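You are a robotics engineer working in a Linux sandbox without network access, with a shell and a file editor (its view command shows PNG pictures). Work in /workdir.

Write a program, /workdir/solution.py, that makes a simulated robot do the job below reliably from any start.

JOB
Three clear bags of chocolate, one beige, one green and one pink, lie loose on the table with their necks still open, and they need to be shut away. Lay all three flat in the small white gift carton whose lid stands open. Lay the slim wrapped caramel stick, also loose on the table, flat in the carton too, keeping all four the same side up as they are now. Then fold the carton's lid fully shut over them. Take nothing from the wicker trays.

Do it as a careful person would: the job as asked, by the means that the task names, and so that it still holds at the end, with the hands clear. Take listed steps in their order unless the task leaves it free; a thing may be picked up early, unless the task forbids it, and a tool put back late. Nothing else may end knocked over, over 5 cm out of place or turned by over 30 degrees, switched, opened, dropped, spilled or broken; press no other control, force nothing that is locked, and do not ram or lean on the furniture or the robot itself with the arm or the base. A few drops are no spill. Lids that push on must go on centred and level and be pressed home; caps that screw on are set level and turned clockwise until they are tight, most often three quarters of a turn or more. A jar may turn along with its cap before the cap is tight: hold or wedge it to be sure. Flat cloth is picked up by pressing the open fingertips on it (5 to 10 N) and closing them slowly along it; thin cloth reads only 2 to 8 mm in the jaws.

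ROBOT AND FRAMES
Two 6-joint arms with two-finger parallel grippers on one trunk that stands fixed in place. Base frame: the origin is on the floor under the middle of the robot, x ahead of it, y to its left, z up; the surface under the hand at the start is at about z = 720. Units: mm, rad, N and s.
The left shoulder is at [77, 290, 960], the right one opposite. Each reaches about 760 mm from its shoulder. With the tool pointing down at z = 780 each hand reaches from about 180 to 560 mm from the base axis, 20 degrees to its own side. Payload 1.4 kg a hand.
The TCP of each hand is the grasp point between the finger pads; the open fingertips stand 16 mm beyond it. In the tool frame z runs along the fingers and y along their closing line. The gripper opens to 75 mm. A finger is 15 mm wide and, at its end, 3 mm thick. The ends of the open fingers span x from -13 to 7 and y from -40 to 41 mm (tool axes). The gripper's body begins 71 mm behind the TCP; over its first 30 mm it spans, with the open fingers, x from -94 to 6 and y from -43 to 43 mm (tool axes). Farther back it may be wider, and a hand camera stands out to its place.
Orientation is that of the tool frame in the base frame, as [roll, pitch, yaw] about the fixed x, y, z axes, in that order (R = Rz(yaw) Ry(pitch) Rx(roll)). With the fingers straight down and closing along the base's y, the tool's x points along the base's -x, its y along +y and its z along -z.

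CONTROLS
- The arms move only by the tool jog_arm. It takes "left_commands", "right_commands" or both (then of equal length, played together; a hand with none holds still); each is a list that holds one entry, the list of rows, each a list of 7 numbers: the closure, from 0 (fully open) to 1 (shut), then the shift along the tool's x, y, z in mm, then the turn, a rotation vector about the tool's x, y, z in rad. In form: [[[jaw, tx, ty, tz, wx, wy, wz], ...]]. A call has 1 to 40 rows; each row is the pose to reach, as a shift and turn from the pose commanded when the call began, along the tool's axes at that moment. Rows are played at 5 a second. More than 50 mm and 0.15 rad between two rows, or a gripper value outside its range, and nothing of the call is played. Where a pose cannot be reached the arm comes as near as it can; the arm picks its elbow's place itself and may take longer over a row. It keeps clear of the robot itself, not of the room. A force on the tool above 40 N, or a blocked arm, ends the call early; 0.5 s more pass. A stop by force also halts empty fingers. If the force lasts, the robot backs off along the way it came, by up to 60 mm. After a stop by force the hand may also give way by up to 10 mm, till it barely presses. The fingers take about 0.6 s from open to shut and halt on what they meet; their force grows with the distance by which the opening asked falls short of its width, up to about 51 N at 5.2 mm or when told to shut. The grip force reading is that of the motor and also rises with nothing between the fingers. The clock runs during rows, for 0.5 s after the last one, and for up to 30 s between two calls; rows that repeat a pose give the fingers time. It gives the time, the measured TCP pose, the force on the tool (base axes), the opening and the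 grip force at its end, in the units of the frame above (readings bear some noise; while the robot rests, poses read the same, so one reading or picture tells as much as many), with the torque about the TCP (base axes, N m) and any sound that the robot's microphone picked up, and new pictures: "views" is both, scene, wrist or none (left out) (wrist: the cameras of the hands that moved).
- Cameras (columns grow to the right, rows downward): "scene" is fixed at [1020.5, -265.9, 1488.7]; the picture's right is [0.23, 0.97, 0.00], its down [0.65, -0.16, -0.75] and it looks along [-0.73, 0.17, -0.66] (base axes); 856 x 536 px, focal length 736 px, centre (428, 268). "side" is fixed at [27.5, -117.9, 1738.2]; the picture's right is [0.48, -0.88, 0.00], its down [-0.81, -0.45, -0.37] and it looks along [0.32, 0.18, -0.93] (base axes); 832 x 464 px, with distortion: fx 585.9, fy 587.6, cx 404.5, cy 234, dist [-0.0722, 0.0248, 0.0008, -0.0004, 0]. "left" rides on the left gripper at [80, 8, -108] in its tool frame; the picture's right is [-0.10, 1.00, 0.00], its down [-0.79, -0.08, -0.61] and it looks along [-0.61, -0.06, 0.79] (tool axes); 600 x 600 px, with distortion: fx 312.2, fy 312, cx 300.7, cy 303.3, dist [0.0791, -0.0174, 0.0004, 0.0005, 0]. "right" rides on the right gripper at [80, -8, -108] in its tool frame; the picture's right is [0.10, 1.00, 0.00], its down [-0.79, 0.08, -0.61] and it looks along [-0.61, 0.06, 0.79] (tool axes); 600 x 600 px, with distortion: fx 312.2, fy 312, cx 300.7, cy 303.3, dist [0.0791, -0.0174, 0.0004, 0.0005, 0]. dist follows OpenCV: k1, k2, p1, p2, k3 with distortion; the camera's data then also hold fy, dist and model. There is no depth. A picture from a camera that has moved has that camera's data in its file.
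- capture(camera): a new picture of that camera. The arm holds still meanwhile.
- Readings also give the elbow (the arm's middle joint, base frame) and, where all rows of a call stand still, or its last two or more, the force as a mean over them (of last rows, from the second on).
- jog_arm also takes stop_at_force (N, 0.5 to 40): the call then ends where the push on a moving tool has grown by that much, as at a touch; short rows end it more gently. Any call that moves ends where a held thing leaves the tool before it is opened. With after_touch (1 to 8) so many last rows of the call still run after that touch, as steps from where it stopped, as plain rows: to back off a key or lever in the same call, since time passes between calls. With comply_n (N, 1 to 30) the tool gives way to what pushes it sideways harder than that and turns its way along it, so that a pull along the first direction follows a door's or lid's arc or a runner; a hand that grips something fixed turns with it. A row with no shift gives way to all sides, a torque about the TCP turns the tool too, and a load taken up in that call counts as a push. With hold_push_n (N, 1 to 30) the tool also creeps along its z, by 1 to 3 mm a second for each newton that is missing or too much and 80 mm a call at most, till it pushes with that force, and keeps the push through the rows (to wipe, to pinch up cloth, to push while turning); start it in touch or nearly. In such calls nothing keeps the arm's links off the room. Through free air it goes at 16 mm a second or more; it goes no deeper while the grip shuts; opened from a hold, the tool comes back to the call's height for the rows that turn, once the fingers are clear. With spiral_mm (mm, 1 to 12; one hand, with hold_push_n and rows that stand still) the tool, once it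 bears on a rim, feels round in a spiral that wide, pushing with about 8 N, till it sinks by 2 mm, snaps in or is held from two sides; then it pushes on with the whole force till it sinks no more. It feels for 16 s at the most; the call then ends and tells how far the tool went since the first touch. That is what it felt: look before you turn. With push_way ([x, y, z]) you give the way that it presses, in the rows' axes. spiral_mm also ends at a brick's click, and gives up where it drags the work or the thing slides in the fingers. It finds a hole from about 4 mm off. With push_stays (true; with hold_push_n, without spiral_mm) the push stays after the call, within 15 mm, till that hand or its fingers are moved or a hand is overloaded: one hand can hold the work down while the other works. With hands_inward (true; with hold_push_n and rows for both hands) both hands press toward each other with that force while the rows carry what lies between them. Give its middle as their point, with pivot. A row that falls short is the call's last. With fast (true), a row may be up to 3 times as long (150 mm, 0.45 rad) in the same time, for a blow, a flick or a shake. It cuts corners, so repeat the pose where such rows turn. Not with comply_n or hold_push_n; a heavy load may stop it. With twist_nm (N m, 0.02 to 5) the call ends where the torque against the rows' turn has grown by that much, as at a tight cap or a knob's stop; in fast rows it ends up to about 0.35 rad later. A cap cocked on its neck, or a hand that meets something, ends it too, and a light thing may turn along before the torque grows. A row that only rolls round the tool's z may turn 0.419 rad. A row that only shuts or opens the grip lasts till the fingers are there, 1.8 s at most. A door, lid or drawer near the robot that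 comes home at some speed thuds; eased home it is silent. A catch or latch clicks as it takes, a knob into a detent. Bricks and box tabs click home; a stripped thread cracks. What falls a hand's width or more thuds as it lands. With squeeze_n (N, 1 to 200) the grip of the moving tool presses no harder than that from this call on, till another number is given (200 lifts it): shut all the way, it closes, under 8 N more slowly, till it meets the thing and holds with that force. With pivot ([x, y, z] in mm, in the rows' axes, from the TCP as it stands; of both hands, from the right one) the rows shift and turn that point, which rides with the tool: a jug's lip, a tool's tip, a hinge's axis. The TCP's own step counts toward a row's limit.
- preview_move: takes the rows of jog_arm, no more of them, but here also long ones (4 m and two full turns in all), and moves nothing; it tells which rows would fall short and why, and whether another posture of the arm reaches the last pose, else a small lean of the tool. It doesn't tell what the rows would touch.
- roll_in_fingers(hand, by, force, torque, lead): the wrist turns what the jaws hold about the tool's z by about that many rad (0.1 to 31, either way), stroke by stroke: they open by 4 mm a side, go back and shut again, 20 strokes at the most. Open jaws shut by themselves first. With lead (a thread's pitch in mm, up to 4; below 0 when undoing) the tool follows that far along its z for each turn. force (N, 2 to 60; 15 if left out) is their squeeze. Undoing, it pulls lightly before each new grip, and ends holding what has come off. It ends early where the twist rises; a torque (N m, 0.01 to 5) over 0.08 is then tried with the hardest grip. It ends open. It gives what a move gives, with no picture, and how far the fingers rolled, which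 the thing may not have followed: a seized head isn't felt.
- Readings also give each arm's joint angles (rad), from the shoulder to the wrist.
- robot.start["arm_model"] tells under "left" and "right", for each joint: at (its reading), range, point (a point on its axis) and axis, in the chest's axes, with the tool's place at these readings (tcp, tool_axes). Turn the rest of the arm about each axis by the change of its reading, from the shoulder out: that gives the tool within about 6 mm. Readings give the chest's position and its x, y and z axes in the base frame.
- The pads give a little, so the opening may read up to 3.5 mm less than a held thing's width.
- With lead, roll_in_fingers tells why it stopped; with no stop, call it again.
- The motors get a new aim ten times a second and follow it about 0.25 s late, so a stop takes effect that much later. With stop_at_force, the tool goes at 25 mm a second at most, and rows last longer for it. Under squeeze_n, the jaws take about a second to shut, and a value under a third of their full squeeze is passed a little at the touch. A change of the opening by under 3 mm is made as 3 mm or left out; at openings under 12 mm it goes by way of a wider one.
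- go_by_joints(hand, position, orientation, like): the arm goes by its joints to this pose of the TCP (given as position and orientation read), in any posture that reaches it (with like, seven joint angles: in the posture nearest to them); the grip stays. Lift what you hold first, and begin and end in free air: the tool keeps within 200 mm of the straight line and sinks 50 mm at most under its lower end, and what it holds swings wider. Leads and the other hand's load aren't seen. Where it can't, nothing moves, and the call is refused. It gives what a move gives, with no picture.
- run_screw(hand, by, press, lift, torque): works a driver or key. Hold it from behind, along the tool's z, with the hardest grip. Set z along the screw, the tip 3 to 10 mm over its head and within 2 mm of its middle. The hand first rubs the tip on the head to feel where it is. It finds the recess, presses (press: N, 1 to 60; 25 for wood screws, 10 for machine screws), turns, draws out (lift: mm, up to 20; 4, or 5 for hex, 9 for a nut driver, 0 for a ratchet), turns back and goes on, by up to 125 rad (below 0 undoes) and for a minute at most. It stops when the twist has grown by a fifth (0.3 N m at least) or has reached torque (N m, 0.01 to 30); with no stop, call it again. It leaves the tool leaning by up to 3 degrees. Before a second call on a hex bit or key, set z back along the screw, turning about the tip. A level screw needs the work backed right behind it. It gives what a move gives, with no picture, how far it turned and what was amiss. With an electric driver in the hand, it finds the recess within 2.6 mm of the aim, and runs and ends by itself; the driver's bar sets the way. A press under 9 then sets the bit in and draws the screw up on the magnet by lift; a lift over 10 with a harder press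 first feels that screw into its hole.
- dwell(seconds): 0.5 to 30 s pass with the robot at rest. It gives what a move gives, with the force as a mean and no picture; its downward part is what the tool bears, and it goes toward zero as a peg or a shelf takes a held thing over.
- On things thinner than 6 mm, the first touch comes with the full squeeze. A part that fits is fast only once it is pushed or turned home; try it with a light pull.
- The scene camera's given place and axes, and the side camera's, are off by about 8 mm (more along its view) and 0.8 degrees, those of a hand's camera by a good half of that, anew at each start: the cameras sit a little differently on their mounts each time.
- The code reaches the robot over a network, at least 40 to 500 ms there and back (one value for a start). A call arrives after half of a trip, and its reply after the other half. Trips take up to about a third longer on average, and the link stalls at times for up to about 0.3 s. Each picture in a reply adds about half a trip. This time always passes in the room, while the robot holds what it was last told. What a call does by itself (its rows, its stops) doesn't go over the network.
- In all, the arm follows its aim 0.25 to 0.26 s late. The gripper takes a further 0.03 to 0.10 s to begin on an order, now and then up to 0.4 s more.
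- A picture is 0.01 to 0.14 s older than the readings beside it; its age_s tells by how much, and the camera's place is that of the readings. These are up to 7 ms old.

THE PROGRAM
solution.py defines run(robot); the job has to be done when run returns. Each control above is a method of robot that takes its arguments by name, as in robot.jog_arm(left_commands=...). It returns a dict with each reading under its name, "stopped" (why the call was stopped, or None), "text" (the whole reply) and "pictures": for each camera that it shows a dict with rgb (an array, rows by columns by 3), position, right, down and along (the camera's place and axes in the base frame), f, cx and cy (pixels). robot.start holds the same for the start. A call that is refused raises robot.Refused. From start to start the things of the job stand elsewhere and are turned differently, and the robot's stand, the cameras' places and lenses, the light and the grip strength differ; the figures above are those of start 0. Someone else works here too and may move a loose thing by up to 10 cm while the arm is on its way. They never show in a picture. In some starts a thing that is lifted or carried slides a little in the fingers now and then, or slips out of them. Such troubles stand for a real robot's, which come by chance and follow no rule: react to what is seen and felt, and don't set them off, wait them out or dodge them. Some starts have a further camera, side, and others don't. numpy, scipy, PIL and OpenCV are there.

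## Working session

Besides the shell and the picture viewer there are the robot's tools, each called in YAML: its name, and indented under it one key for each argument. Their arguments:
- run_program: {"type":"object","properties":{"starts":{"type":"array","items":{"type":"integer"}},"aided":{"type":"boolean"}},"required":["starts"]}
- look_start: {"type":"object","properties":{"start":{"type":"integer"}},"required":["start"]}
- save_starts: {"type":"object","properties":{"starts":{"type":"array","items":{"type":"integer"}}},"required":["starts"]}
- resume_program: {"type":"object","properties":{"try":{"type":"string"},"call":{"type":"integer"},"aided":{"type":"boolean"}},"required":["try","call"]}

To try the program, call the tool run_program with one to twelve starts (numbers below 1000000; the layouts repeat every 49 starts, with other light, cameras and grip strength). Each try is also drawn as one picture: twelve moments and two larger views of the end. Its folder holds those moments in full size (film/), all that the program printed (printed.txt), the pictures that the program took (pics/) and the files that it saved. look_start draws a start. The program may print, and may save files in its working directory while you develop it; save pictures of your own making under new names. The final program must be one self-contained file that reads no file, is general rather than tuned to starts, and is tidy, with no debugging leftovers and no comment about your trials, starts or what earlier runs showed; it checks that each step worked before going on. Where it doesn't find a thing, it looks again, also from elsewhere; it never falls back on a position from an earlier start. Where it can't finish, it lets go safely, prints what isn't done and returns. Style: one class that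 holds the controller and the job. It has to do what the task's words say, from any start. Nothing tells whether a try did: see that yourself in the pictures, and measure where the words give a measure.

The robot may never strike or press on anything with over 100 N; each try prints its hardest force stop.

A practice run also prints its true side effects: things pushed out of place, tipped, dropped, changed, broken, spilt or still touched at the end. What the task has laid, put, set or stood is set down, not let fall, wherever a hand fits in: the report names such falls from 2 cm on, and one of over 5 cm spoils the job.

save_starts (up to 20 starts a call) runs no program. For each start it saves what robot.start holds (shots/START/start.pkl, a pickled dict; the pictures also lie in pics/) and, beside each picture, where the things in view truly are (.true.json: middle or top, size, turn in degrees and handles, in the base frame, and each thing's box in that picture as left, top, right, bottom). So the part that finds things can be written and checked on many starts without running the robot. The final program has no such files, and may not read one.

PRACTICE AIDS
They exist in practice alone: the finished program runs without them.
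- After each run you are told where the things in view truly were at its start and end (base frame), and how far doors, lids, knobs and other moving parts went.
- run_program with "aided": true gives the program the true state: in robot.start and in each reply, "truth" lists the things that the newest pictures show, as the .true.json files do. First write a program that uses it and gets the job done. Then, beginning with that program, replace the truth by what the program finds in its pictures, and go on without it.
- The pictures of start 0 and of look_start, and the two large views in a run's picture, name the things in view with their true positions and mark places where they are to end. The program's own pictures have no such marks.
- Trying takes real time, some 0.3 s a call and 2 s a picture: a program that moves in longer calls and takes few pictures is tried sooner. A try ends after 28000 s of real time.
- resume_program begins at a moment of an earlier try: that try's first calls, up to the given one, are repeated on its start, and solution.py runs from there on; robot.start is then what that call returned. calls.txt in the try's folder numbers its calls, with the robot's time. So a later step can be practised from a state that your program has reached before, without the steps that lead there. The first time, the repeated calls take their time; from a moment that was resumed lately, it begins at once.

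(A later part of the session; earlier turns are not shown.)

```bash
cd /workdir && ls -la . src runs shots | head -100 && cat src/a_head.py src/b_geo.py
```

```text
.:
total 189596
drwxr-xr-x  8 agent agent      4096 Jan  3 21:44 .
drwxr-xr-x 22 root  root       4096 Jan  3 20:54 ..
-rw-r--r--  1 agent agent      1288 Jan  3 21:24 an1.py
-rw-r--r--  1 agent agent       911 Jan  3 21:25 an2.py
-rw-r--r--  1 agent agent       464 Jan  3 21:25 an3.py
-rw-r--r--  1 agent agent      1897 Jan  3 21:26 an4.py
-rw-r--r--  1 agent agent      1261 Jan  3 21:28 an5.py
-rw-r--r--  1 agent agent      2714 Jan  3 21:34 an6.py
-rw-r--r--  1 agent agent 192378763 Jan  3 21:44 det.pkl
-rw-r--r--  1 agent agent       592 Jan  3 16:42 exp1.py
-rw-r--r--  1 agent agent      2309 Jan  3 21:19 exp2.py
-rw-r--r--  1 agent agent      3140 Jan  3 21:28 exp3.py
-rw-r--r--  1 agent agent      3253 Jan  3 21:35 exp4.py
-rw-r--r--  1 agent agent      4257 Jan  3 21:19 explib.py
-rw-r--r--  1 agent agent   1641272 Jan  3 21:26 fits.pkl
-rw-r--r--  1 agent agent      2118 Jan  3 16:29 kin.py
-rw-r--r--  1 agent agent       746 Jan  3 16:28 mont.py
drwxr-xr-x  2 agent agent      4096 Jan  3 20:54 pics
drwxr-xr-x  9 agent agent      4096 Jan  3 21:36 runs
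drwxr-xr-x 32 agent agent      4096 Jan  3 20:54 shots
-rw-r--r--  1 agent agent      7510 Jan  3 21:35 solution.py
drwxr-xr-x  2 agent agent      4096 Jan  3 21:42 src
drwxr-xr-x  3 agent agent      4096 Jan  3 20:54 start0
-rw-r--r--  1 agent agent      1081 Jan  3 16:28 summ.py
-rw-r--r--  1 agent agent      2009 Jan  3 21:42 t_see.py
-rw-r--r--  1 agent agent       672 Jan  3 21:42 t_see2.py
drwxr-xr-x  2 agent agent      4096 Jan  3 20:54 v
-rw-r--r--  1 agent agent      5244 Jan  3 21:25 vis.py

runs:
total 36
drwxr-xr-x 9 agent agent 4096 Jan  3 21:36 .
drwxr-xr-x 8 agent agent 4096 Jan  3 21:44 ..
drwxr-xr-x 2 agent agent 4096 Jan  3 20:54 003_start0
drwxr-xr-x 4 agent agent 4096 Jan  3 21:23 005_start0
drwxr-xr-x 4 agent agent 4096 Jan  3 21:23 005_start1
drwxr-xr-x 4 agent agent 4096 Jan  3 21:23 005_start2
drwxr-xr-x 4 agent agent 4096 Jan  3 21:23 005_start4
drwxr-xr-x 4 agent agent 4096 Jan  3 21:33 006_start0
drwxr-xr-x 4 agent agent 4096 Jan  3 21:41 007_start0

shots:
total 128
drwxr-xr-x 32 agent agent 4096 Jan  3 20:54 .
drwxr-xr-x  8 agent agent 4096 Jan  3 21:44 ..
drwxr-xr-x  3 agent agent 4096 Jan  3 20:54 0
drwxr-xr-x  3 agent agent 4096 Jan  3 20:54 1
drwxr-xr-x  3 agent agent 4096 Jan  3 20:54 10
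drwxr-xr-x  3 agent agent 4096 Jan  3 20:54 11
drwxr-xr-x  3 agent agent 4096 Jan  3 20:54 12
drwxr-xr-x  3 agent agent 4096 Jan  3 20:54 13
drwxr-xr-x  3 agent agent 4096 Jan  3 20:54 14
drwxr-xr-x  3 agent agent 4096 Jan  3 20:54 15
drwxr-xr-x  3 agent agent 4096 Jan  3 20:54 16
drwxr-xr-x  3 agent agent 4096 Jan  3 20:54 17
drwxr-xr-x  3 agent agent 4096 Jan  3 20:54 18
drwxr-xr-x  3 agent agent 4096 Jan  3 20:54 19
drwxr-xr-x  3 agent agent 4096 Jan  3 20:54 2
drwxr-xr-x  3 agent agent 4096 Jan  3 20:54 20
drwxr-xr-x  3 agent agent 4096 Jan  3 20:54 21
drwxr-xr-x  3 agent agent 4096 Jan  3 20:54 22
drwxr-xr-x  3 agent agent 4096 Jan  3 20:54 23
drwxr-xr-x  3 agent agent 4096 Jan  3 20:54 24
drwxr-xr-x  3 agent agent 4096 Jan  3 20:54 25
drwxr-xr-x  3 agent agent 4096 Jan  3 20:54 26
drwxr-xr-x  3 agent agent 4096 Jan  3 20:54 27
drwxr-xr-x  3 agent agent 4096 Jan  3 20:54 28
drwxr-xr-x  3 agent agent 4096 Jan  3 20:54 29
drwxr-xr-x  3 agent agent 4096 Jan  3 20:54 3
drwxr-xr-x  3 agent agent 4096 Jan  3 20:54 4
drwxr-xr-x  3 agent agent 4096 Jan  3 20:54 5
drwxr-xr-x  3 agent agent 4096 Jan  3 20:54 6
drwxr-xr-x  3 agent agent 4096 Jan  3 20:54 7
drwxr-xr-x  3 agent agent 4096 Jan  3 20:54 8
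drwxr-xr-x  3 agent agent 4096 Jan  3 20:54 9

src:
total 36
drwxr-xr-x 2 agent agent  4096 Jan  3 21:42 .
drwxr-xr-x 8 agent agent  4096 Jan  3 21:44 ..
-rw-r--r-- 1 agent agent  1254 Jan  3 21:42 a_head.py
-rw-r--r-- 1 agent agent  4962 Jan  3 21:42 b_geo.py
-rw-r--r-- 1 agent agent 14811 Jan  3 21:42 d_see.py
"""Lay three chocolate bags and a caramel stick in a gift carton and fold its lid shut.

The carton, whose shape is known, also serves to calibrate each arm and its camera. Every
packet is found again from close by before it is gripped, and is set down on a stack in the
middle of the carton. Poses are 4 x 4 matrices in the base frame; units are mm, rad and N.
"""
from itertools import product
from types import SimpleNamespace as Record

import cv2
import numpy as np
from numpy.linalg import inv, norm
from scipy.optimize import least_squares
from scipy.spatial.transform import Rotation

DEG = np.pi / 180
TABLE = 720.0
HANDS = {"left": 1, "right": -1}

# The carton's frame lies on the table under its middle, with x toward the hinge.
HALF_WIDTH, HALF_LENGTH, RIM, FLOOR = 54.7, 79.7, 38.0, 4.0
LID, FLAP, LID_OPEN = 110.5, 17.0, 120 * DEG

# A packet's frame lies under its middle, with x toward the neck. Sizes are half sizes; the
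# sweet's middle lies at x = sweet_at.
BAG = Record(name="bag", film=(63, 23), sweet=(36.5, 16), sweet_at=-20, grip=44, thick=8.5)
STICK = Record(name="stick", film=(57, 14), sweet=(32.5, 6), sweet_at=-13, grip=28, thick=7.0)
PACKETS = {"beige bag": BAG, "green bag": BAG, "pink bag": BAG, "caramel stick": STICK}


def pose(position=(0, 0, 0), turn=(0, 0, 0)):
    """Poses from positions and rotation vectors, which broadcast against each other."""
    position, turn = np.broadcast_arrays(np.asarray(position, float), np.asarray(turn, float))
    out = np.zeros(position.shape[:-1] + (4, 4))
    rotation = Rotation.from_rotvec(turn.reshape(-1, 3).copy()).as_matrix()
    out[..., :3, :3] = rotation.reshape(out.shape[:-2] + (3, 3))
    out[..., :3, 3], out[..., 3, 3] = position, 1
    return out


def shift(x=0.0, y=0.0, z=0.0):
    return pose(np.stack(np.broadcast_arrays(x, y, z), -1))


def spin(axis, angle):
    return pose(turn=np.multiply.outer(angle, np.eye(3)["xyz".index(axis)]))


def on_table(x, y, yaw):
    return shift(x, y, TABLE) @ spin("z", yaw)


def yaw_of(frame):
    return np.arctan2(frame[..., 1, 0], frame[..., 0, 0])


def levelled(frame):
    return on_table(frame[0, 3], frame[1, 3], yaw_of(frame))


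def turn_of(frame):
    return Rotation.from_matrix(frame[..., :3, :3]).as_rotvec()


def apart(one, other):
    """Distance between two frames as seen from above."""
    return norm(one[..., :2, 3] - other[..., :2, 3], axis=-1)


def carry(frame, points):
    """Points (n x 3) given in one frame or many, expressed in the parent frame."""
    return points @ np.swapaxes(frame[..., :3, :3], -1, -2) + frame[..., None, :3, 3]


def wrap(angle, period=2 * np.pi):
    return (angle + period / 2) % period - period / 2


def ramp(value, zero, one):
    return np.clip((value - zero) / (one - zero), 0, 1)


def grid(*axes):
    """All combinations of the given values, one flat array for each axis."""
    return [a.ravel().astype(float) for a in np.meshgrid(*axes, indexing="ij")]


def span(limit, step):
    return np.arange(-int(limit / step), int(limit / step) + 1) * step


def project(view, points, camera=None):
    """Pixels at which a view shows the points."""
    camera = view.camera if camera is None else camera
    local = (points - camera[:3, 3]) @ camera[:3, :3]
    depth = np.maximum(local[..., 2], 1e-3)
    x, y = np.clip(local[..., 0] / depth, -1.5, 1.5), np.clip(local[..., 1] / depth, -1.5, 1.5)
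    k1, k2, p1, p2, k3 = view.dist
    r = np.minimum(x * x + y * y, 2.5)
    gain = 1 + r * (k1 + r * (k2 + r * k3))
    return np.stack([x * gain + 2 * p1 * x * y + p2 * (r + 2 * x * x),
                     y * gain + 2 * p2 * x * y + p1 * (r + 2 * y * y)], -1) * view.f + view.centre


def sample(image, pixels, outside=0.0):
    """Values of an image at a list or a table of pixels."""
    table = pixels.reshape(-1, pixels.shape[-2], 2).astype(np.float32)
    values = cv2.remap(image, table, None, cv2.INTER_LINEAR, borderValue=outside)
    return values.reshape(pixels.shape[:-1] + image.shape[2:])


def blur(image, sigma):
    return cv2.GaussianBlur(image.astype(np.float32), (0, 0), sigma)


def cover(mask, pixels):
    """Mark the convex hull of the pixels in a mask."""
    cv2.fillConvexPoly(mask, cv2.convexHull(np.round(pixels).astype(np.int32)), 1)


def carton_faces(lid):
    """Corners of the four walls, the floor, the lid and its flap in the carton's frame."""
    foot = np.array([[1, 1, 0], [1, -1, 0], [-1, -1, 0], [-1, 1, 0]]) * [HALF_WIDTH, HALF_LENGTH, 0]
    rim = foot + [0, 0, RIM]
    out, inward = np.array([[-np.cos(lid), 0, np.sin(lid)], [-np.sin(lid), 0, -np.cos(lid)]])
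    fold = rim[:2] + (LID - 2.3) * out + [[0, -2, 0], [0, 2, 0]]
    walls = [[foot[i], foot[i - 1], rim[i - 1], rim[i]] for i in range(4)]
    return np.array(walls + [foot + [0, 0, 2],
                             [rim[0], rim[1], rim[1] + LID * out, rim[0] + LID * out],
                             [fold[0], fold[1], fold[1] + FLAP * inward, fold[0] + FLAP * inward]])


def unobstructed(points, eye, lid):
    """Which points the carton leaves in sight of the eye (all in the carton's frame)."""
    rays = eye - points
    rays = rays / norm(rays, axis=-1, keepdims=True)
    free = np.ones(rays.shape[:-1], bool)
    for face in carton_faces(lid):
        sides = face[[1, 3]] - face[0]
        normal = np.cross(*sides)
        far = ((face[0] - points) @ normal) / (rays @ normal + 1e-9)
        hit = (points + far[..., None] * rays - face[0]) @ sides.T / (sides ** 2).sum(1)
        free &= ~((far > 0.5) & (abs(hit - 0.5) < 0.5).all(-1))
    return free


def carton_edges(eye, lid):
    """Points on the carton's edges that the eye can see, and the edges' directions there."""
    faces = carton_faces(lid)
    lines = [wall[pair] for wall in faces[:4] for pair in ([0, 1], [2, 3], [0, 3])]
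    lines += [faces[5][pair] for pair in ([1, 2], [2, 3], [3, 0])] + [faces[6][[2, 3]]]
    points, along = [], []
    for a, b in lines:
        count = int(norm(b - a) / 8)
        points += [a + (b - a) * (i + 0.5) / count for i in range(count)]
        along += [(b - a) / norm(b - a)] * count
    seen = unobstructed(np.array(points), eye, lid)
    return np.array(points)[seen], np.array(along)[seen]
```

```bash
cd /workdir && cat src/d_see.py && cat kin.py explib.py
```

```text
    # ------------------------------------------------------------------ pictures

    def make_view(self, name, picture):
        """A picture with its camera and with soft maps of what its pixels show."""
        view = Record(name=name, hand=name if name in HANDS else None, ridges=None,
                      f=np.array([picture["f"], picture.get("fy", picture["f"])]),
                      centre=np.array([picture["cx"], picture["cy"]]) - 0.5,
                      dist=picture.get("dist", np.zeros(5)), camera=self.camera_pose(picture),
                      rgb=blur(picture["rgb"], 0.7))
        view.hidden = np.zeros(view.rgb.shape[:2], np.float32)
        if view.hand:
            arm = self.arms[name]
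            view.joints = self.read_joints(name)
            view.camera = self.tool_pose(name) @ arm.mount
            view.hidden[int(project(view, np.array([6, 0, -55]), arm.mount)[1]):] = 1
            for side in (1, -1):
                finger = (FINGER_OUTLINE + [0, self.opening(name) / 2, 0]) * [1, side, 1]
                cover(view.hidden, project(view, finger, arm.mount))
        red, green, blue = np.moveaxis(np.log(view.rgb + 12), 2, 0)
        yellow, warm, light = (red + green) / 2 - blue, red - green, view.rgb.max(2)
        wood = (yellow > 0.45) & (warm > 0) & (warm < 0.6 * yellow) & (light > 90)
        tone, warmth, view.light = ([np.median(m[wood]) for m in (yellow, warm, light)]
                                    if wood.sum() > 2000 else (0.85, 0.22, 200))
        view.pale = 1 - yellow / tone
        view.rosy = warm - warmth * yellow / tone
        lit = ramp(light / view.light, 0.3, 0.45)
        bleached = ramp(view.pale, 0.36, 0.54)
        tinted = np.maximum(ramp(view.pale, 0.93, 0.85), ramp(abs(view.rosy), 0.06, 0.12))
        view.wood = lit * (1 - bleached) * ramp(abs(view.rosy), 0.2, 0.12)
        view.film = lit * bleached * tinted
        view.white = lit * bleached * (1 - tinted)
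        view.hidden[light < 0.22 * view.light] = 1
        view.hidden = cv2.dilate(view.hidden, np.ones((5, 5)))
        return view

    @staticmethod
    def camera_pose(picture):
        axes = np.array([picture["right"], picture["down"], picture["along"]]).T
        return pose(picture["position"], Rotation.from_matrix(axes).as_rotvec())

    # ------------------------------------------------------------------ seeing the carton

    @staticmethod
    def ridge_maps(view):
        """Soft maps of the picture's edges, one for each of eight directions."""
        if view.ridges is None:
            shade = np.dstack([np.log(view.rgb.mean(2) + 12), 0.9 * view.pale])
            gx, gy = (cv2.Sobel(shade, -1, i, 1 - i, scale=1 / 8) for i in (1, 0))
            maps = []
            for angle in np.arange(8) * np.pi / 8:
                c, s = float(np.cos(angle)), float(np.sin(angle))
                across = norm(c * gx + s * gy, axis=2) - 1.5 * norm(c * gy - s * gx, axis=2)
                edge = ramp(across, 0.005, 0.06) * (1 - view.hidden)
                maps.append(np.pad(blur(edge, 3 if view.hand else 2), 1))
            view.ridges = np.array(maps)
        return view.ridges

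    def align_carton(self, view, frame, lids, reach, swing, heights=(0,)):
        """The carton's frame and lid angle near a guess that best meet the picture's edges."""
        ridges = self.ridge_maps(view)
        offsets = np.stack(grid(span(reach, 4), span(reach, 4), heights), -1)
        best = (-1, frame, lids[0])
        for yaw, lid in product(span(swing, 3 * DEG), lids):
            turned = frame @ spin("z", yaw)
            points, along = carton_edges((inv(turned) @ view.camera)[:3, 3], lid)
            way = project(view, carry(turned, points + along)) - project(view, carry(turned, points))
            layer = np.round(np.arctan2(-way[:, 0], way[:, 1]) * 8 / np.pi).astype(int) % 8
            pixels = project(view, carry(turned, points) + offsets[:, None]) + 1.5
            column = np.clip(pixels[..., 0], 0, ridges.shape[2] - 1).astype(int)
            row = np.clip(pixels[..., 1], 0, ridges.shape[1] - 1).astype(int)
            score = ridges[layer, row, column].sum(1) / np.sqrt(len(points))
            if score.max() > best[0]:
                best = (score.max(), pose(offsets[score.argmax()]) @ turned, lid)
        return best[1:]

    @staticmethod
    def nearest_edges(view, points, ahead, width):
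        """For model edge points: the picture's edge nearby, its normal, weight and visibility."""
        pixels = project(view, points)
        way = project(view, ahead) - pixels
        way /= norm(way, axis=1, keepdims=True) + 1e-9
        normal, steps = way[:, ::-1] * [1, -1], span(width + 1, 0.25)
        lines = pixels[:, None] + steps[:, None] * normal[:, None]
        colour = np.mean([sample(view.rgb, lines + i * way[:, None]) for i in range(-2, 3)], 0)
        shade = colour @ [[1 / 3, 0.75], [1 / 3, 0.75], [1 / 3, -1.5]]
        slope = norm(shade[:, 4:] - shade[:, :-4], axis=2) / (colour.mean((1, 2))[:, None] + 20)
        clear = sample(view.hidden, lines, 1.0).max(1) < 0.01
        steps = steps[2:-2]
        peak = (slope * np.exp(-0.25 * (steps / width) ** 2)).argmax(1)
        weight = ramp(slope[np.arange(len(peak)), peak], 0.01, 0.05)
        weight *= clear & (abs(steps[peak]) < width)
        return pixels + steps[peak, None] * normal, normal, weight, clear

    def fit_carton(self, view, frame, lid, lid_play=0.3 * DEG):
        """Refine the carton's frame and lid angle on the picture's edges."""
        play = np.array([1e3, 1e3, 30, 0.1, 0.1, 10, lid_play] if view.hand else
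                        [1e3, 1e3, 1, 0.005, 0.005, 10, lid_play])
        state = np.zeros(7)
        for width in (9, 6, 4, 3, 2) if view.hand else (5, 3, 2, 2):
            now, angle = frame @ pose(state[:3], state[3:6]), lid + state[6]
            points, along = carton_edges((inv(now) @ view.camera)[:3, 3], angle)
            target, normal, weight, clear = self.nearest_edges(
                view, carry(now, points), carry(now, points + along), width)
            swing = np.cross([0, 1, 0], points - [HALF_WIDTH, 0, RIM])
            swing[points[:, 2] < RIM + 1e-3] = 0

            def misfit(x):
                placed = carry(frame @ pose(x[:3], x[3:6]), points + swing * (lid + x[6] - angle))
                return np.r_[weight * ((project(view, placed) - target) * normal).sum(1), x / play]

            found = least_squares(misfit, state, loss="cauchy", f_scale=width / 4,
                                  x_scale=[1, 1, 1] + [0.005] * 4, max_nfev=15)
            state = found.x
        met = (weight > 0.3) & (abs(found.fun[:-7]) < 1.2 * weight)
        return Record(frame=frame @ pose(state[:3], state[3:6]), lid=lid + state[6], met=met.sum(),
                      share=met.sum() / max(clear.sum(), 1),
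                      spread=np.linalg.pinv(found.jac.T @ found.jac, hermitian=True)[:6, :6])

    def carton_guesses(self, views, lid):
        """Frames at which the views agree on something pale of the carton's shape, best first."""
        x, y, yaw = grid(np.arange(200, 700, 14), np.arange(-350, 420, 14), np.arange(24) * 15 * DEG)
        frames, faces = on_table(x, y, yaw), carton_faces(lid)
        opening = faces[4] + [0, 0, RIM - 12]
        points = np.array([f[0] + u * (f[1] - f[0]) + v * (f[3] - f[0]) for f in (opening, faces[5])
                           for u in (0.08, 0.36, 0.64, 0.92) for v in (0.1, 0.5, 0.9)])
        points, score = carry(frames, points), np.zeros(len(x))
        for view in views:
            vote = (view.white + 0.7 * view.film - view.wood) * (1 - view.hidden)
            vote = blur(vote, 3) * (0.5 if view.hand else 1)
            score += np.concatenate([sample(vote, project(view, part)).mean(1)
                                     for part in np.array_split(points, 8)])
        guesses = []
        for _ in range(8):
            i = score.argmax()
            guesses.append(frames[i])
            score[(apart(frames, frames[i]) < 50) & (abs(wrap(yaw - yaw[i])) < 40 * DEG)] = -9
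        return guesses

    def search_carton(self, views, lid):
        """The carton as the fixed cameras see it, wherever it stands; None if they don't."""
        fixed, best, most = [v for v in views if not v.hand], None, 0
        for guess in self.carton_guesses(views, lid):
            fits = [self.fit_carton(v, *self.align_carton(v, guess, [lid], 40, 21.5 * DEG))
                    for v in fixed]
            fit = max(fits, key=lambda f: f.met * f.share)
            if fit.share > 0.6 and fit.met > 60 and fit.met * fit.share > most:
                best, most = fit, fit.met * fit.share
            if most > 115:
                break
        return best

    # ------------------------------------------------------------------ seeing the packets

    def top_view(self, view, frame, half_x, half_y, step):
        """Pixels of a grid on a frame's plane (rows along x), and which of them are out of sight."""
        x, y = np.meshgrid(span(half_x, step), span(half_y, step), indexing="ij")
        points = carry(frame, np.dstack([x, y, 0 * x]))
        pixels = project(view, points)
        hidden = view.hidden.copy()
        if self.carton and abs(frame[2, 3] - TABLE) < 12 and not self.in_carton(frame, step):
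            for face in carton_faces(self.carton.lid):
                cover(hidden, project(view, carry(self.carton.frame, face)))
        return pixels, sample(hidden, pixels, 1.0)

    def in_carton(self, frame, step=1):
        x, y = (inv(self.carton.frame) @ frame)[:2, 3]
        return step == 1 and abs(x) < HALF_WIDTH and abs(y) < HALF_LENGTH

    def spot_packets(self, view):
        """Everything on the table that a view shows to be a bag or a stick."""
        step, middle = 3, shift(480, 30, TABLE + 4)
        pixels, hidden = self.top_view(view, middle, 360, 660, step)
        wood, film, white = (sample(m, pixels) * (1 - hidden)
                             for m in (view.wood, view.film, view.white))
        other = 1 - wood - film - white - hidden
        within = film + 0.2 * white - wood - other
        around = wood + 0.5 * (white + hidden) - 0.5 * (other + film)
        x, y = np.meshgrid(span(81, step), span(81, step), indexing="ij")
        yaws, found = np.arange(20) * np.pi / 20, []
        for shape in (BAG, STICK):
            scores = []
            for yaw in yaws:
                beyond = np.maximum(abs(x * np.cos(yaw) + y * np.sin(yaw)) - shape.film[0],
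                                    abs(y * np.cos(yaw) - x * np.sin(yaw)) - shape.film[1])
                core, ring = beyond < -1, (beyond > 3) & (beyond < 12)
                scores.append(cv2.filter2D(within, -1, core / core.sum())
                              + cv2.filter2D(around, -1, ring / ring.sum()))
            score, turn = np.max(scores, 0), np.argmax(scores, 0)
            for _ in range(6):
                i, j = np.unravel_index(score.argmax(), score.shape)
                if score[i, j] < 0.95:
                    break
                place = middle[:2, 3] + (np.array([i, j]) - np.array(score.shape) // 2) * step
                packet = self.fit_packet(view, shape, on_table(*place, yaws[turn[i, j]]))
                packet.patch = score[i, j]
                packet.score = packet.outline + packet.sweet + score[i, j] - 1
                found.append(packet)
                cv2.circle(score, (int(j), int(i)), 14, 0, -1)
        return found

    def fit_packet(self, view, shape, frame, reach=12, swing=9 * DEG, film=1.0, either_way=True):
        """Refine a packet's frame, within its plane, on the edges of its film and its sweet."""
        half_x, half_y = shape.film[0] + reach + 8, shape.film[1] + reach + 8
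        window = np.s_[half_x - reach:half_x + reach + 1, half_y - reach:half_y + reach + 1]
        shade = np.dstack([np.log(view.rgb.mean(2) + 12), 1.5 * view.rosy])

        def border(maps, middle, size):
            """Mean of four edge maps (-x, +x, -y, +y) along a rectangle's sides, for each shift."""
            total = 0
            for edge, (axis, sign) in zip(maps, product((0, 1), (-1, 1))):
                length = 2 * int(size[1 - axis] - 2) + 1
                line = cv2.blur(edge.astype(np.float32), (1, length) if axis else (length, 1))
                at = np.array([middle, 0.0]) + sign * size[axis] * np.eye(2)[axis]
                moved = cv2.warpAffine(line, np.array([[1, 0, -at[1]], [0, 1, -at[0]]]),
                                       line.shape[::-1])
                total = total + moved[window] * (0.3 if axis else 0.2)
            return total

        def slopes(image):
            return [cv2.Sobel(image, -1, i, 1 - i, scale=1 / 8) for i in (0, 1)]

        best = {}
        for yaw in span(swing, 1.5 * DEG):
            turned = frame @ spin("z", yaw)
            pixels, hidden = self.top_view(view, turned @ shift(z=4), half_x, half_y, 1)
            rise = slopes(sample(np.minimum(view.pale, 0.8), pixels))
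            outline = border([np.tanh(np.maximum(sign * g, 0) / 0.09) * (1 - hidden)
                              for g in rise for sign in (1, -1)], 0, shape.film)
            pixels, hidden = self.top_view(view, turned @ shift(z=shape.thick - 1), half_x, half_y, 1)
            gx, gy = (norm(g, axis=2) for g in slopes(sample(shade, pixels)))
            ends, sides = (np.tanh(np.maximum(a - b, 0) / 0.04) * (1 - hidden)
                           for a, b in ((gx, gy), (gy, gx)))
            for way in (1, -1) if either_way else (1,):
                sweet = border([ends, ends, sides, sides], way * shape.sweet_at, shape.sweet)
                total = blur(film * outline + sweet, 0.8)
                i, j = np.unravel_index(total.argmax(), total.shape)
                if way not in best or total[i, j] > best[way].total:
                    at = turned @ shift(i - reach, j - reach) @ spin("z", (way < 0) * np.pi)
                    best[way] = Record(frame=at, shape=shape, total=total[i, j], view=view.name,
                                       outline=outline[i, j], sweet=sweet[i, j])
        packet = max(best.values(), key=lambda p: p.total)
        packet.lead = packet.total - min(p.total for p in best.values())
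        top = packet.frame @ shift(shape.sweet_at, 0, shape.thick - 1)
        pixels, hidden = self.top_view(view, top, shape.sweet[0] - 3, shape.sweet[1] - 2, 1)
        weight = sample(view.film, pixels) * (1 - hidden)
        packet.tinted = weight.mean()
        packet.rosy = (sample(view.rosy, pixels) * weight).sum() / (weight.sum() + 1e-6)
        packet.name = ("caramel stick" if shape is STICK else "green bag" if packet.rosy < -0.07
                       else "pink bag" if packet.rosy > 0.1 else "beige bag")
        return packet
import numpy as np, pickle
from scipy.spatial.transform import Rotation as Rot
def rv(v): return Rot.from_rotvec(v).as_matrix()
class Arm:
    def __init__(s,m,chest=(0,0,960),axes=np.eye(3)):
        s.idx=[i for i in range(7) if np.linalg.norm(m['axis'][i])>.5]
        s.at=np.array(m['at'])[s.idx]; s.rng=np.array(m['range'])[s.idx]
        s.pt=np.array(m['point'])[s.idx]+chest; a=np.array(m['axis'])[s.idx]; s.ax=a/np.linalg.norm(a,axis=1)[:,None]
        s.tcp=np.array(m['tcp'])+chest; u,_,v=np.linalg.svd(np.array(m['tool_axes']).T); s.R=u@v
    def fk(s,q,full=False):
        R=np.eye(3);t=np.zeros(3);P=[];A=[]
        for i in range(6):
            P.append(R@s.pt[i]+t);A.append(R@s.ax[i])
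            r=rv(s.ax[i]*(q[i]-s.at[i]))
            t=t+R@(s.pt[i]-r@s.pt[i]);R=R@r
        p=R@s.tcp+t
        return (p,R@s.R,np.array(P),np.array(A)) if full else (p,R@s.R)
    def ik(s,p,R,q=None):
        q=s.at.copy() if q is None else np.array(q)
        for _ in range(100):
            p0,R0,P,A=s.fk(q,True)
            e=np.r_[p-p0,200*Rot.from_matrix(R@R0.T).as_rotvec()]
            if np.linalg.norm(e)<.05:break
            J=np.vstack([np.cross(A,p0-P).T,200*A.T])
            d=np.linalg.solve(J.T@J+25*np.eye(6),J.T@e); d*=min(1,.3/abs(d).max())
            q=np.clip(q+d,s.rng[:,0],s.rng[:,1])
        return q,np.linalg.norm(e)
DOWN=np.diag([-1.,1,-1])
if __name__=='__main__':
    d=pickle.load(open('shots/0/start.pkl','rb'))
    np.set_printoptions(precision=2,suppress=True,linewidth=160)
    for h in ['left','right']:
        a=Arm(d['arm_model'][h])
        print(h,a.fk(np.array([0,0,1.57,0,np.pi/2,0]),True))
    a=Arm(d['arm_model']['left'])
    for z in [736,800,880,950,1000]:
      for tilt in [0,10,20,30]:
        o=[]
        for roll in [0,60,90,115]:
            ok=[]
            for r in range(100,800,10):
                R=rv([0,-np.radians(tilt),0])@rv([0,0,np.radians(roll)])@DOWN
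                q,e=a.ik(np.array([60+r,300,z]),R,[0,1,1.3,1,1.57,0])
                if e<1: ok.append(r)
            o.append((min(ok),max(ok)) if ok else None)
        print(z,tilt,o)
import numpy as np, pickle, cv2, builtins
_f=open('out.txt','a')
def print(*a): builtins.print(*a,file=_f,flush=True)
from scipy.spatial.transform import Rotation as Rot
np.set_printoptions(precision=2,suppress=True,linewidth=160)
def rv(v): return Rot.from_rotvec(v).as_matrix()
def logm(R): return Rot.from_matrix(R).as_rotvec()
DOWN=np.diag([-1.,1,-1])
def Rz(deg): return rv([0,0,np.radians(deg)])
def Ry(deg): return rv([0,np.radians(deg),0])
def Rx(deg): return rv([np.radians(deg),0,0])
def tool(yaw,tilt=0): return Rz(yaw)@Ry(-tilt)@DOWN
class X:
    def __init__(s,robot):
        s.r=robot; s.last=robot.start; s.cmd={h:s.pose(h) for h in('left','right')}; s.jaw={h:1-s.last[h+'_width']/75 for h in s.cmd}
        s.log=[]; s.truth={}; s.upd(robot.start)
    def upd(s,r):
        s.last=r if 'left_position' in r else s.last
        t=r.get('truth')
        if t:
            for a in (t['things'] if isinstance(t,dict) else t): s.truth.setdefault(a['name'],{}).update(a)
        if r.get('pictures'): s.log.append({**r,'pictures':{c:{**p,'rgb':cv2.imencode('.jpg',p['rgb'][...,::-1],[1,96,cv2.IMWRITE_JPEG_SAMPLING_FACTOR,cv2.IMWRITE_JPEG_SAMPLING_FACTOR_444])[1]} for c,p in r['pictures'].items()}})
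    def pose(s,h):
        return np.array(s.last[h+'_position']),Rot.from_euler('xyz',s.last[h+'_orientation']).as_matrix()
    def jog(s,h,way,jaw=None,step=40,astep=.12,hold=0,quiet=False,**kw):
        if jaw is not None: s.jaw[h]=jaw
        p0,R0=s.cmd[h]; seq=[]; pa,Ra=p0,R0
        for p,R in way:
            p=np.array(p,float); w=logm(Ra.T@R); n=int(max(1,np.ceil(max(np.linalg.norm(p-pa)/step,np.linalg.norm(w)/astep))))
            seq+=[(pa+(p-pa)*i/n,Ra@rv(w*i/n)) for i in range(1,n+1)]; pa,Ra=p,R
        seq+=[seq[-1]]*hold
        while seq:
            part,seq=seq[:40],seq[40:]; p0,R0=s.cmd[h]
            rows=[[float(np.clip(s.jaw[h],0,1)),*map(float,R0.T@(p-p0)),*map(float,logm(R0.T@R))] for p,R in part]
            k=dict(kw)
            if seq: k.pop('views',None)
            r=s.r.jog_arm(**{h+'_commands':[rows]},**k); s.upd(r); s.cmd[h]=part[-1]
            if r['stopped']:
                print('  STOPPED',r['stopped']); s.cmd[h]=s.pose(h); break
        p,R=s.pose(h)
        if not quiet: print(f"t={r['clock']} {h} at",p,'err',p-pa,np.degrees(logm(R@Ra.T)),'F',r[h+'_force'],'w',r[h+'_width'],r[h+'_grasp_force'])
        extra=[l for l in r['text'].split('\n') if not l.startswith(('left','right','clock','chest','stopped'))]
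        if extra and not quiet: print('   ',extra)
        return r
    def goto(s,h,p,R,n=1,views=None,**kw):
        p=np.array(p,float)
        r=s.jog(h,[(p,R)],**kw,**({'views':views} if views and n==0 else {}))
        for i in range(n):
            pm,Rm=s.pose(h); pc,Rc=s.cmd[h]
            r=s.jog(h,[(pc+p-pm,R@Rm.T@Rc)],**({'views':views} if views and i==n-1 else {}))
            pm,Rm=s.pose(h); print('    resid',pm-p,np.degrees(logm(Rm@R.T)))
        return r
    def save(s,name='log.pkl'):
        pickle.dump(s.log,open(name,'wb'))
class Arm:
    def __init__(s,m,chest=(0,0,960),axes=np.eye(3)):
        s.idx=[i for i in range(7) if np.linalg.norm(m['axis'][i])>.5]
        s.at=np.array(m['at'])[s.idx]; s.rng=np.array(m['range'])[s.idx]
        s.pt=np.array(m['point'])[s.idx]+chest; a=np.array(m['axis'])[s.idx]; s.ax=a/np.linalg.norm(a,axis=1)[:,None]
        s.tcp=np.array(m['tcp'])+chest; u,_,v=np.linalg.svd(np.array(m['tool_axes']).T); s.R=u@v
    def fk(s,q,full=False):
        R=np.eye(3);t=np.zeros(3);P=[];A=[]
        for i in range(6):
            P.append(R@s.pt[i]+t);A.append(R@s.ax[i])
            r=rv(s.ax[i]*(q[i]-s.at[i]))
            t=t+R@(s.pt[i]-r@s.pt[i]);R=R@r
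        p=R@s.tcp+t
        return (p,R@s.R,np.array(P),np.array(A)) if full else (p,R@s.R)
    def ik(s,p,R,q=None):
        q=s.at.copy() if q is None else np.array(q)
        for _ in range(100):
            p0,R0,P,A=s.fk(q,True)
            e=np.r_[p-p0,200*Rot.from_matrix(R@R0.T).as_rotvec()]
            if np.linalg.norm(e)<.05:break
            J=np.vstack([np.cross(A,p0-P).T,200*A.T])
            d=np.linalg.solve(J.T@J+25*np.eye(6),J.T@e); d*=min(1,.3/abs(d).max())
            q=np.clip(q+d,s.rng[:,0],s.rng[:,1])
        return q,np.linalg.norm(e)
```

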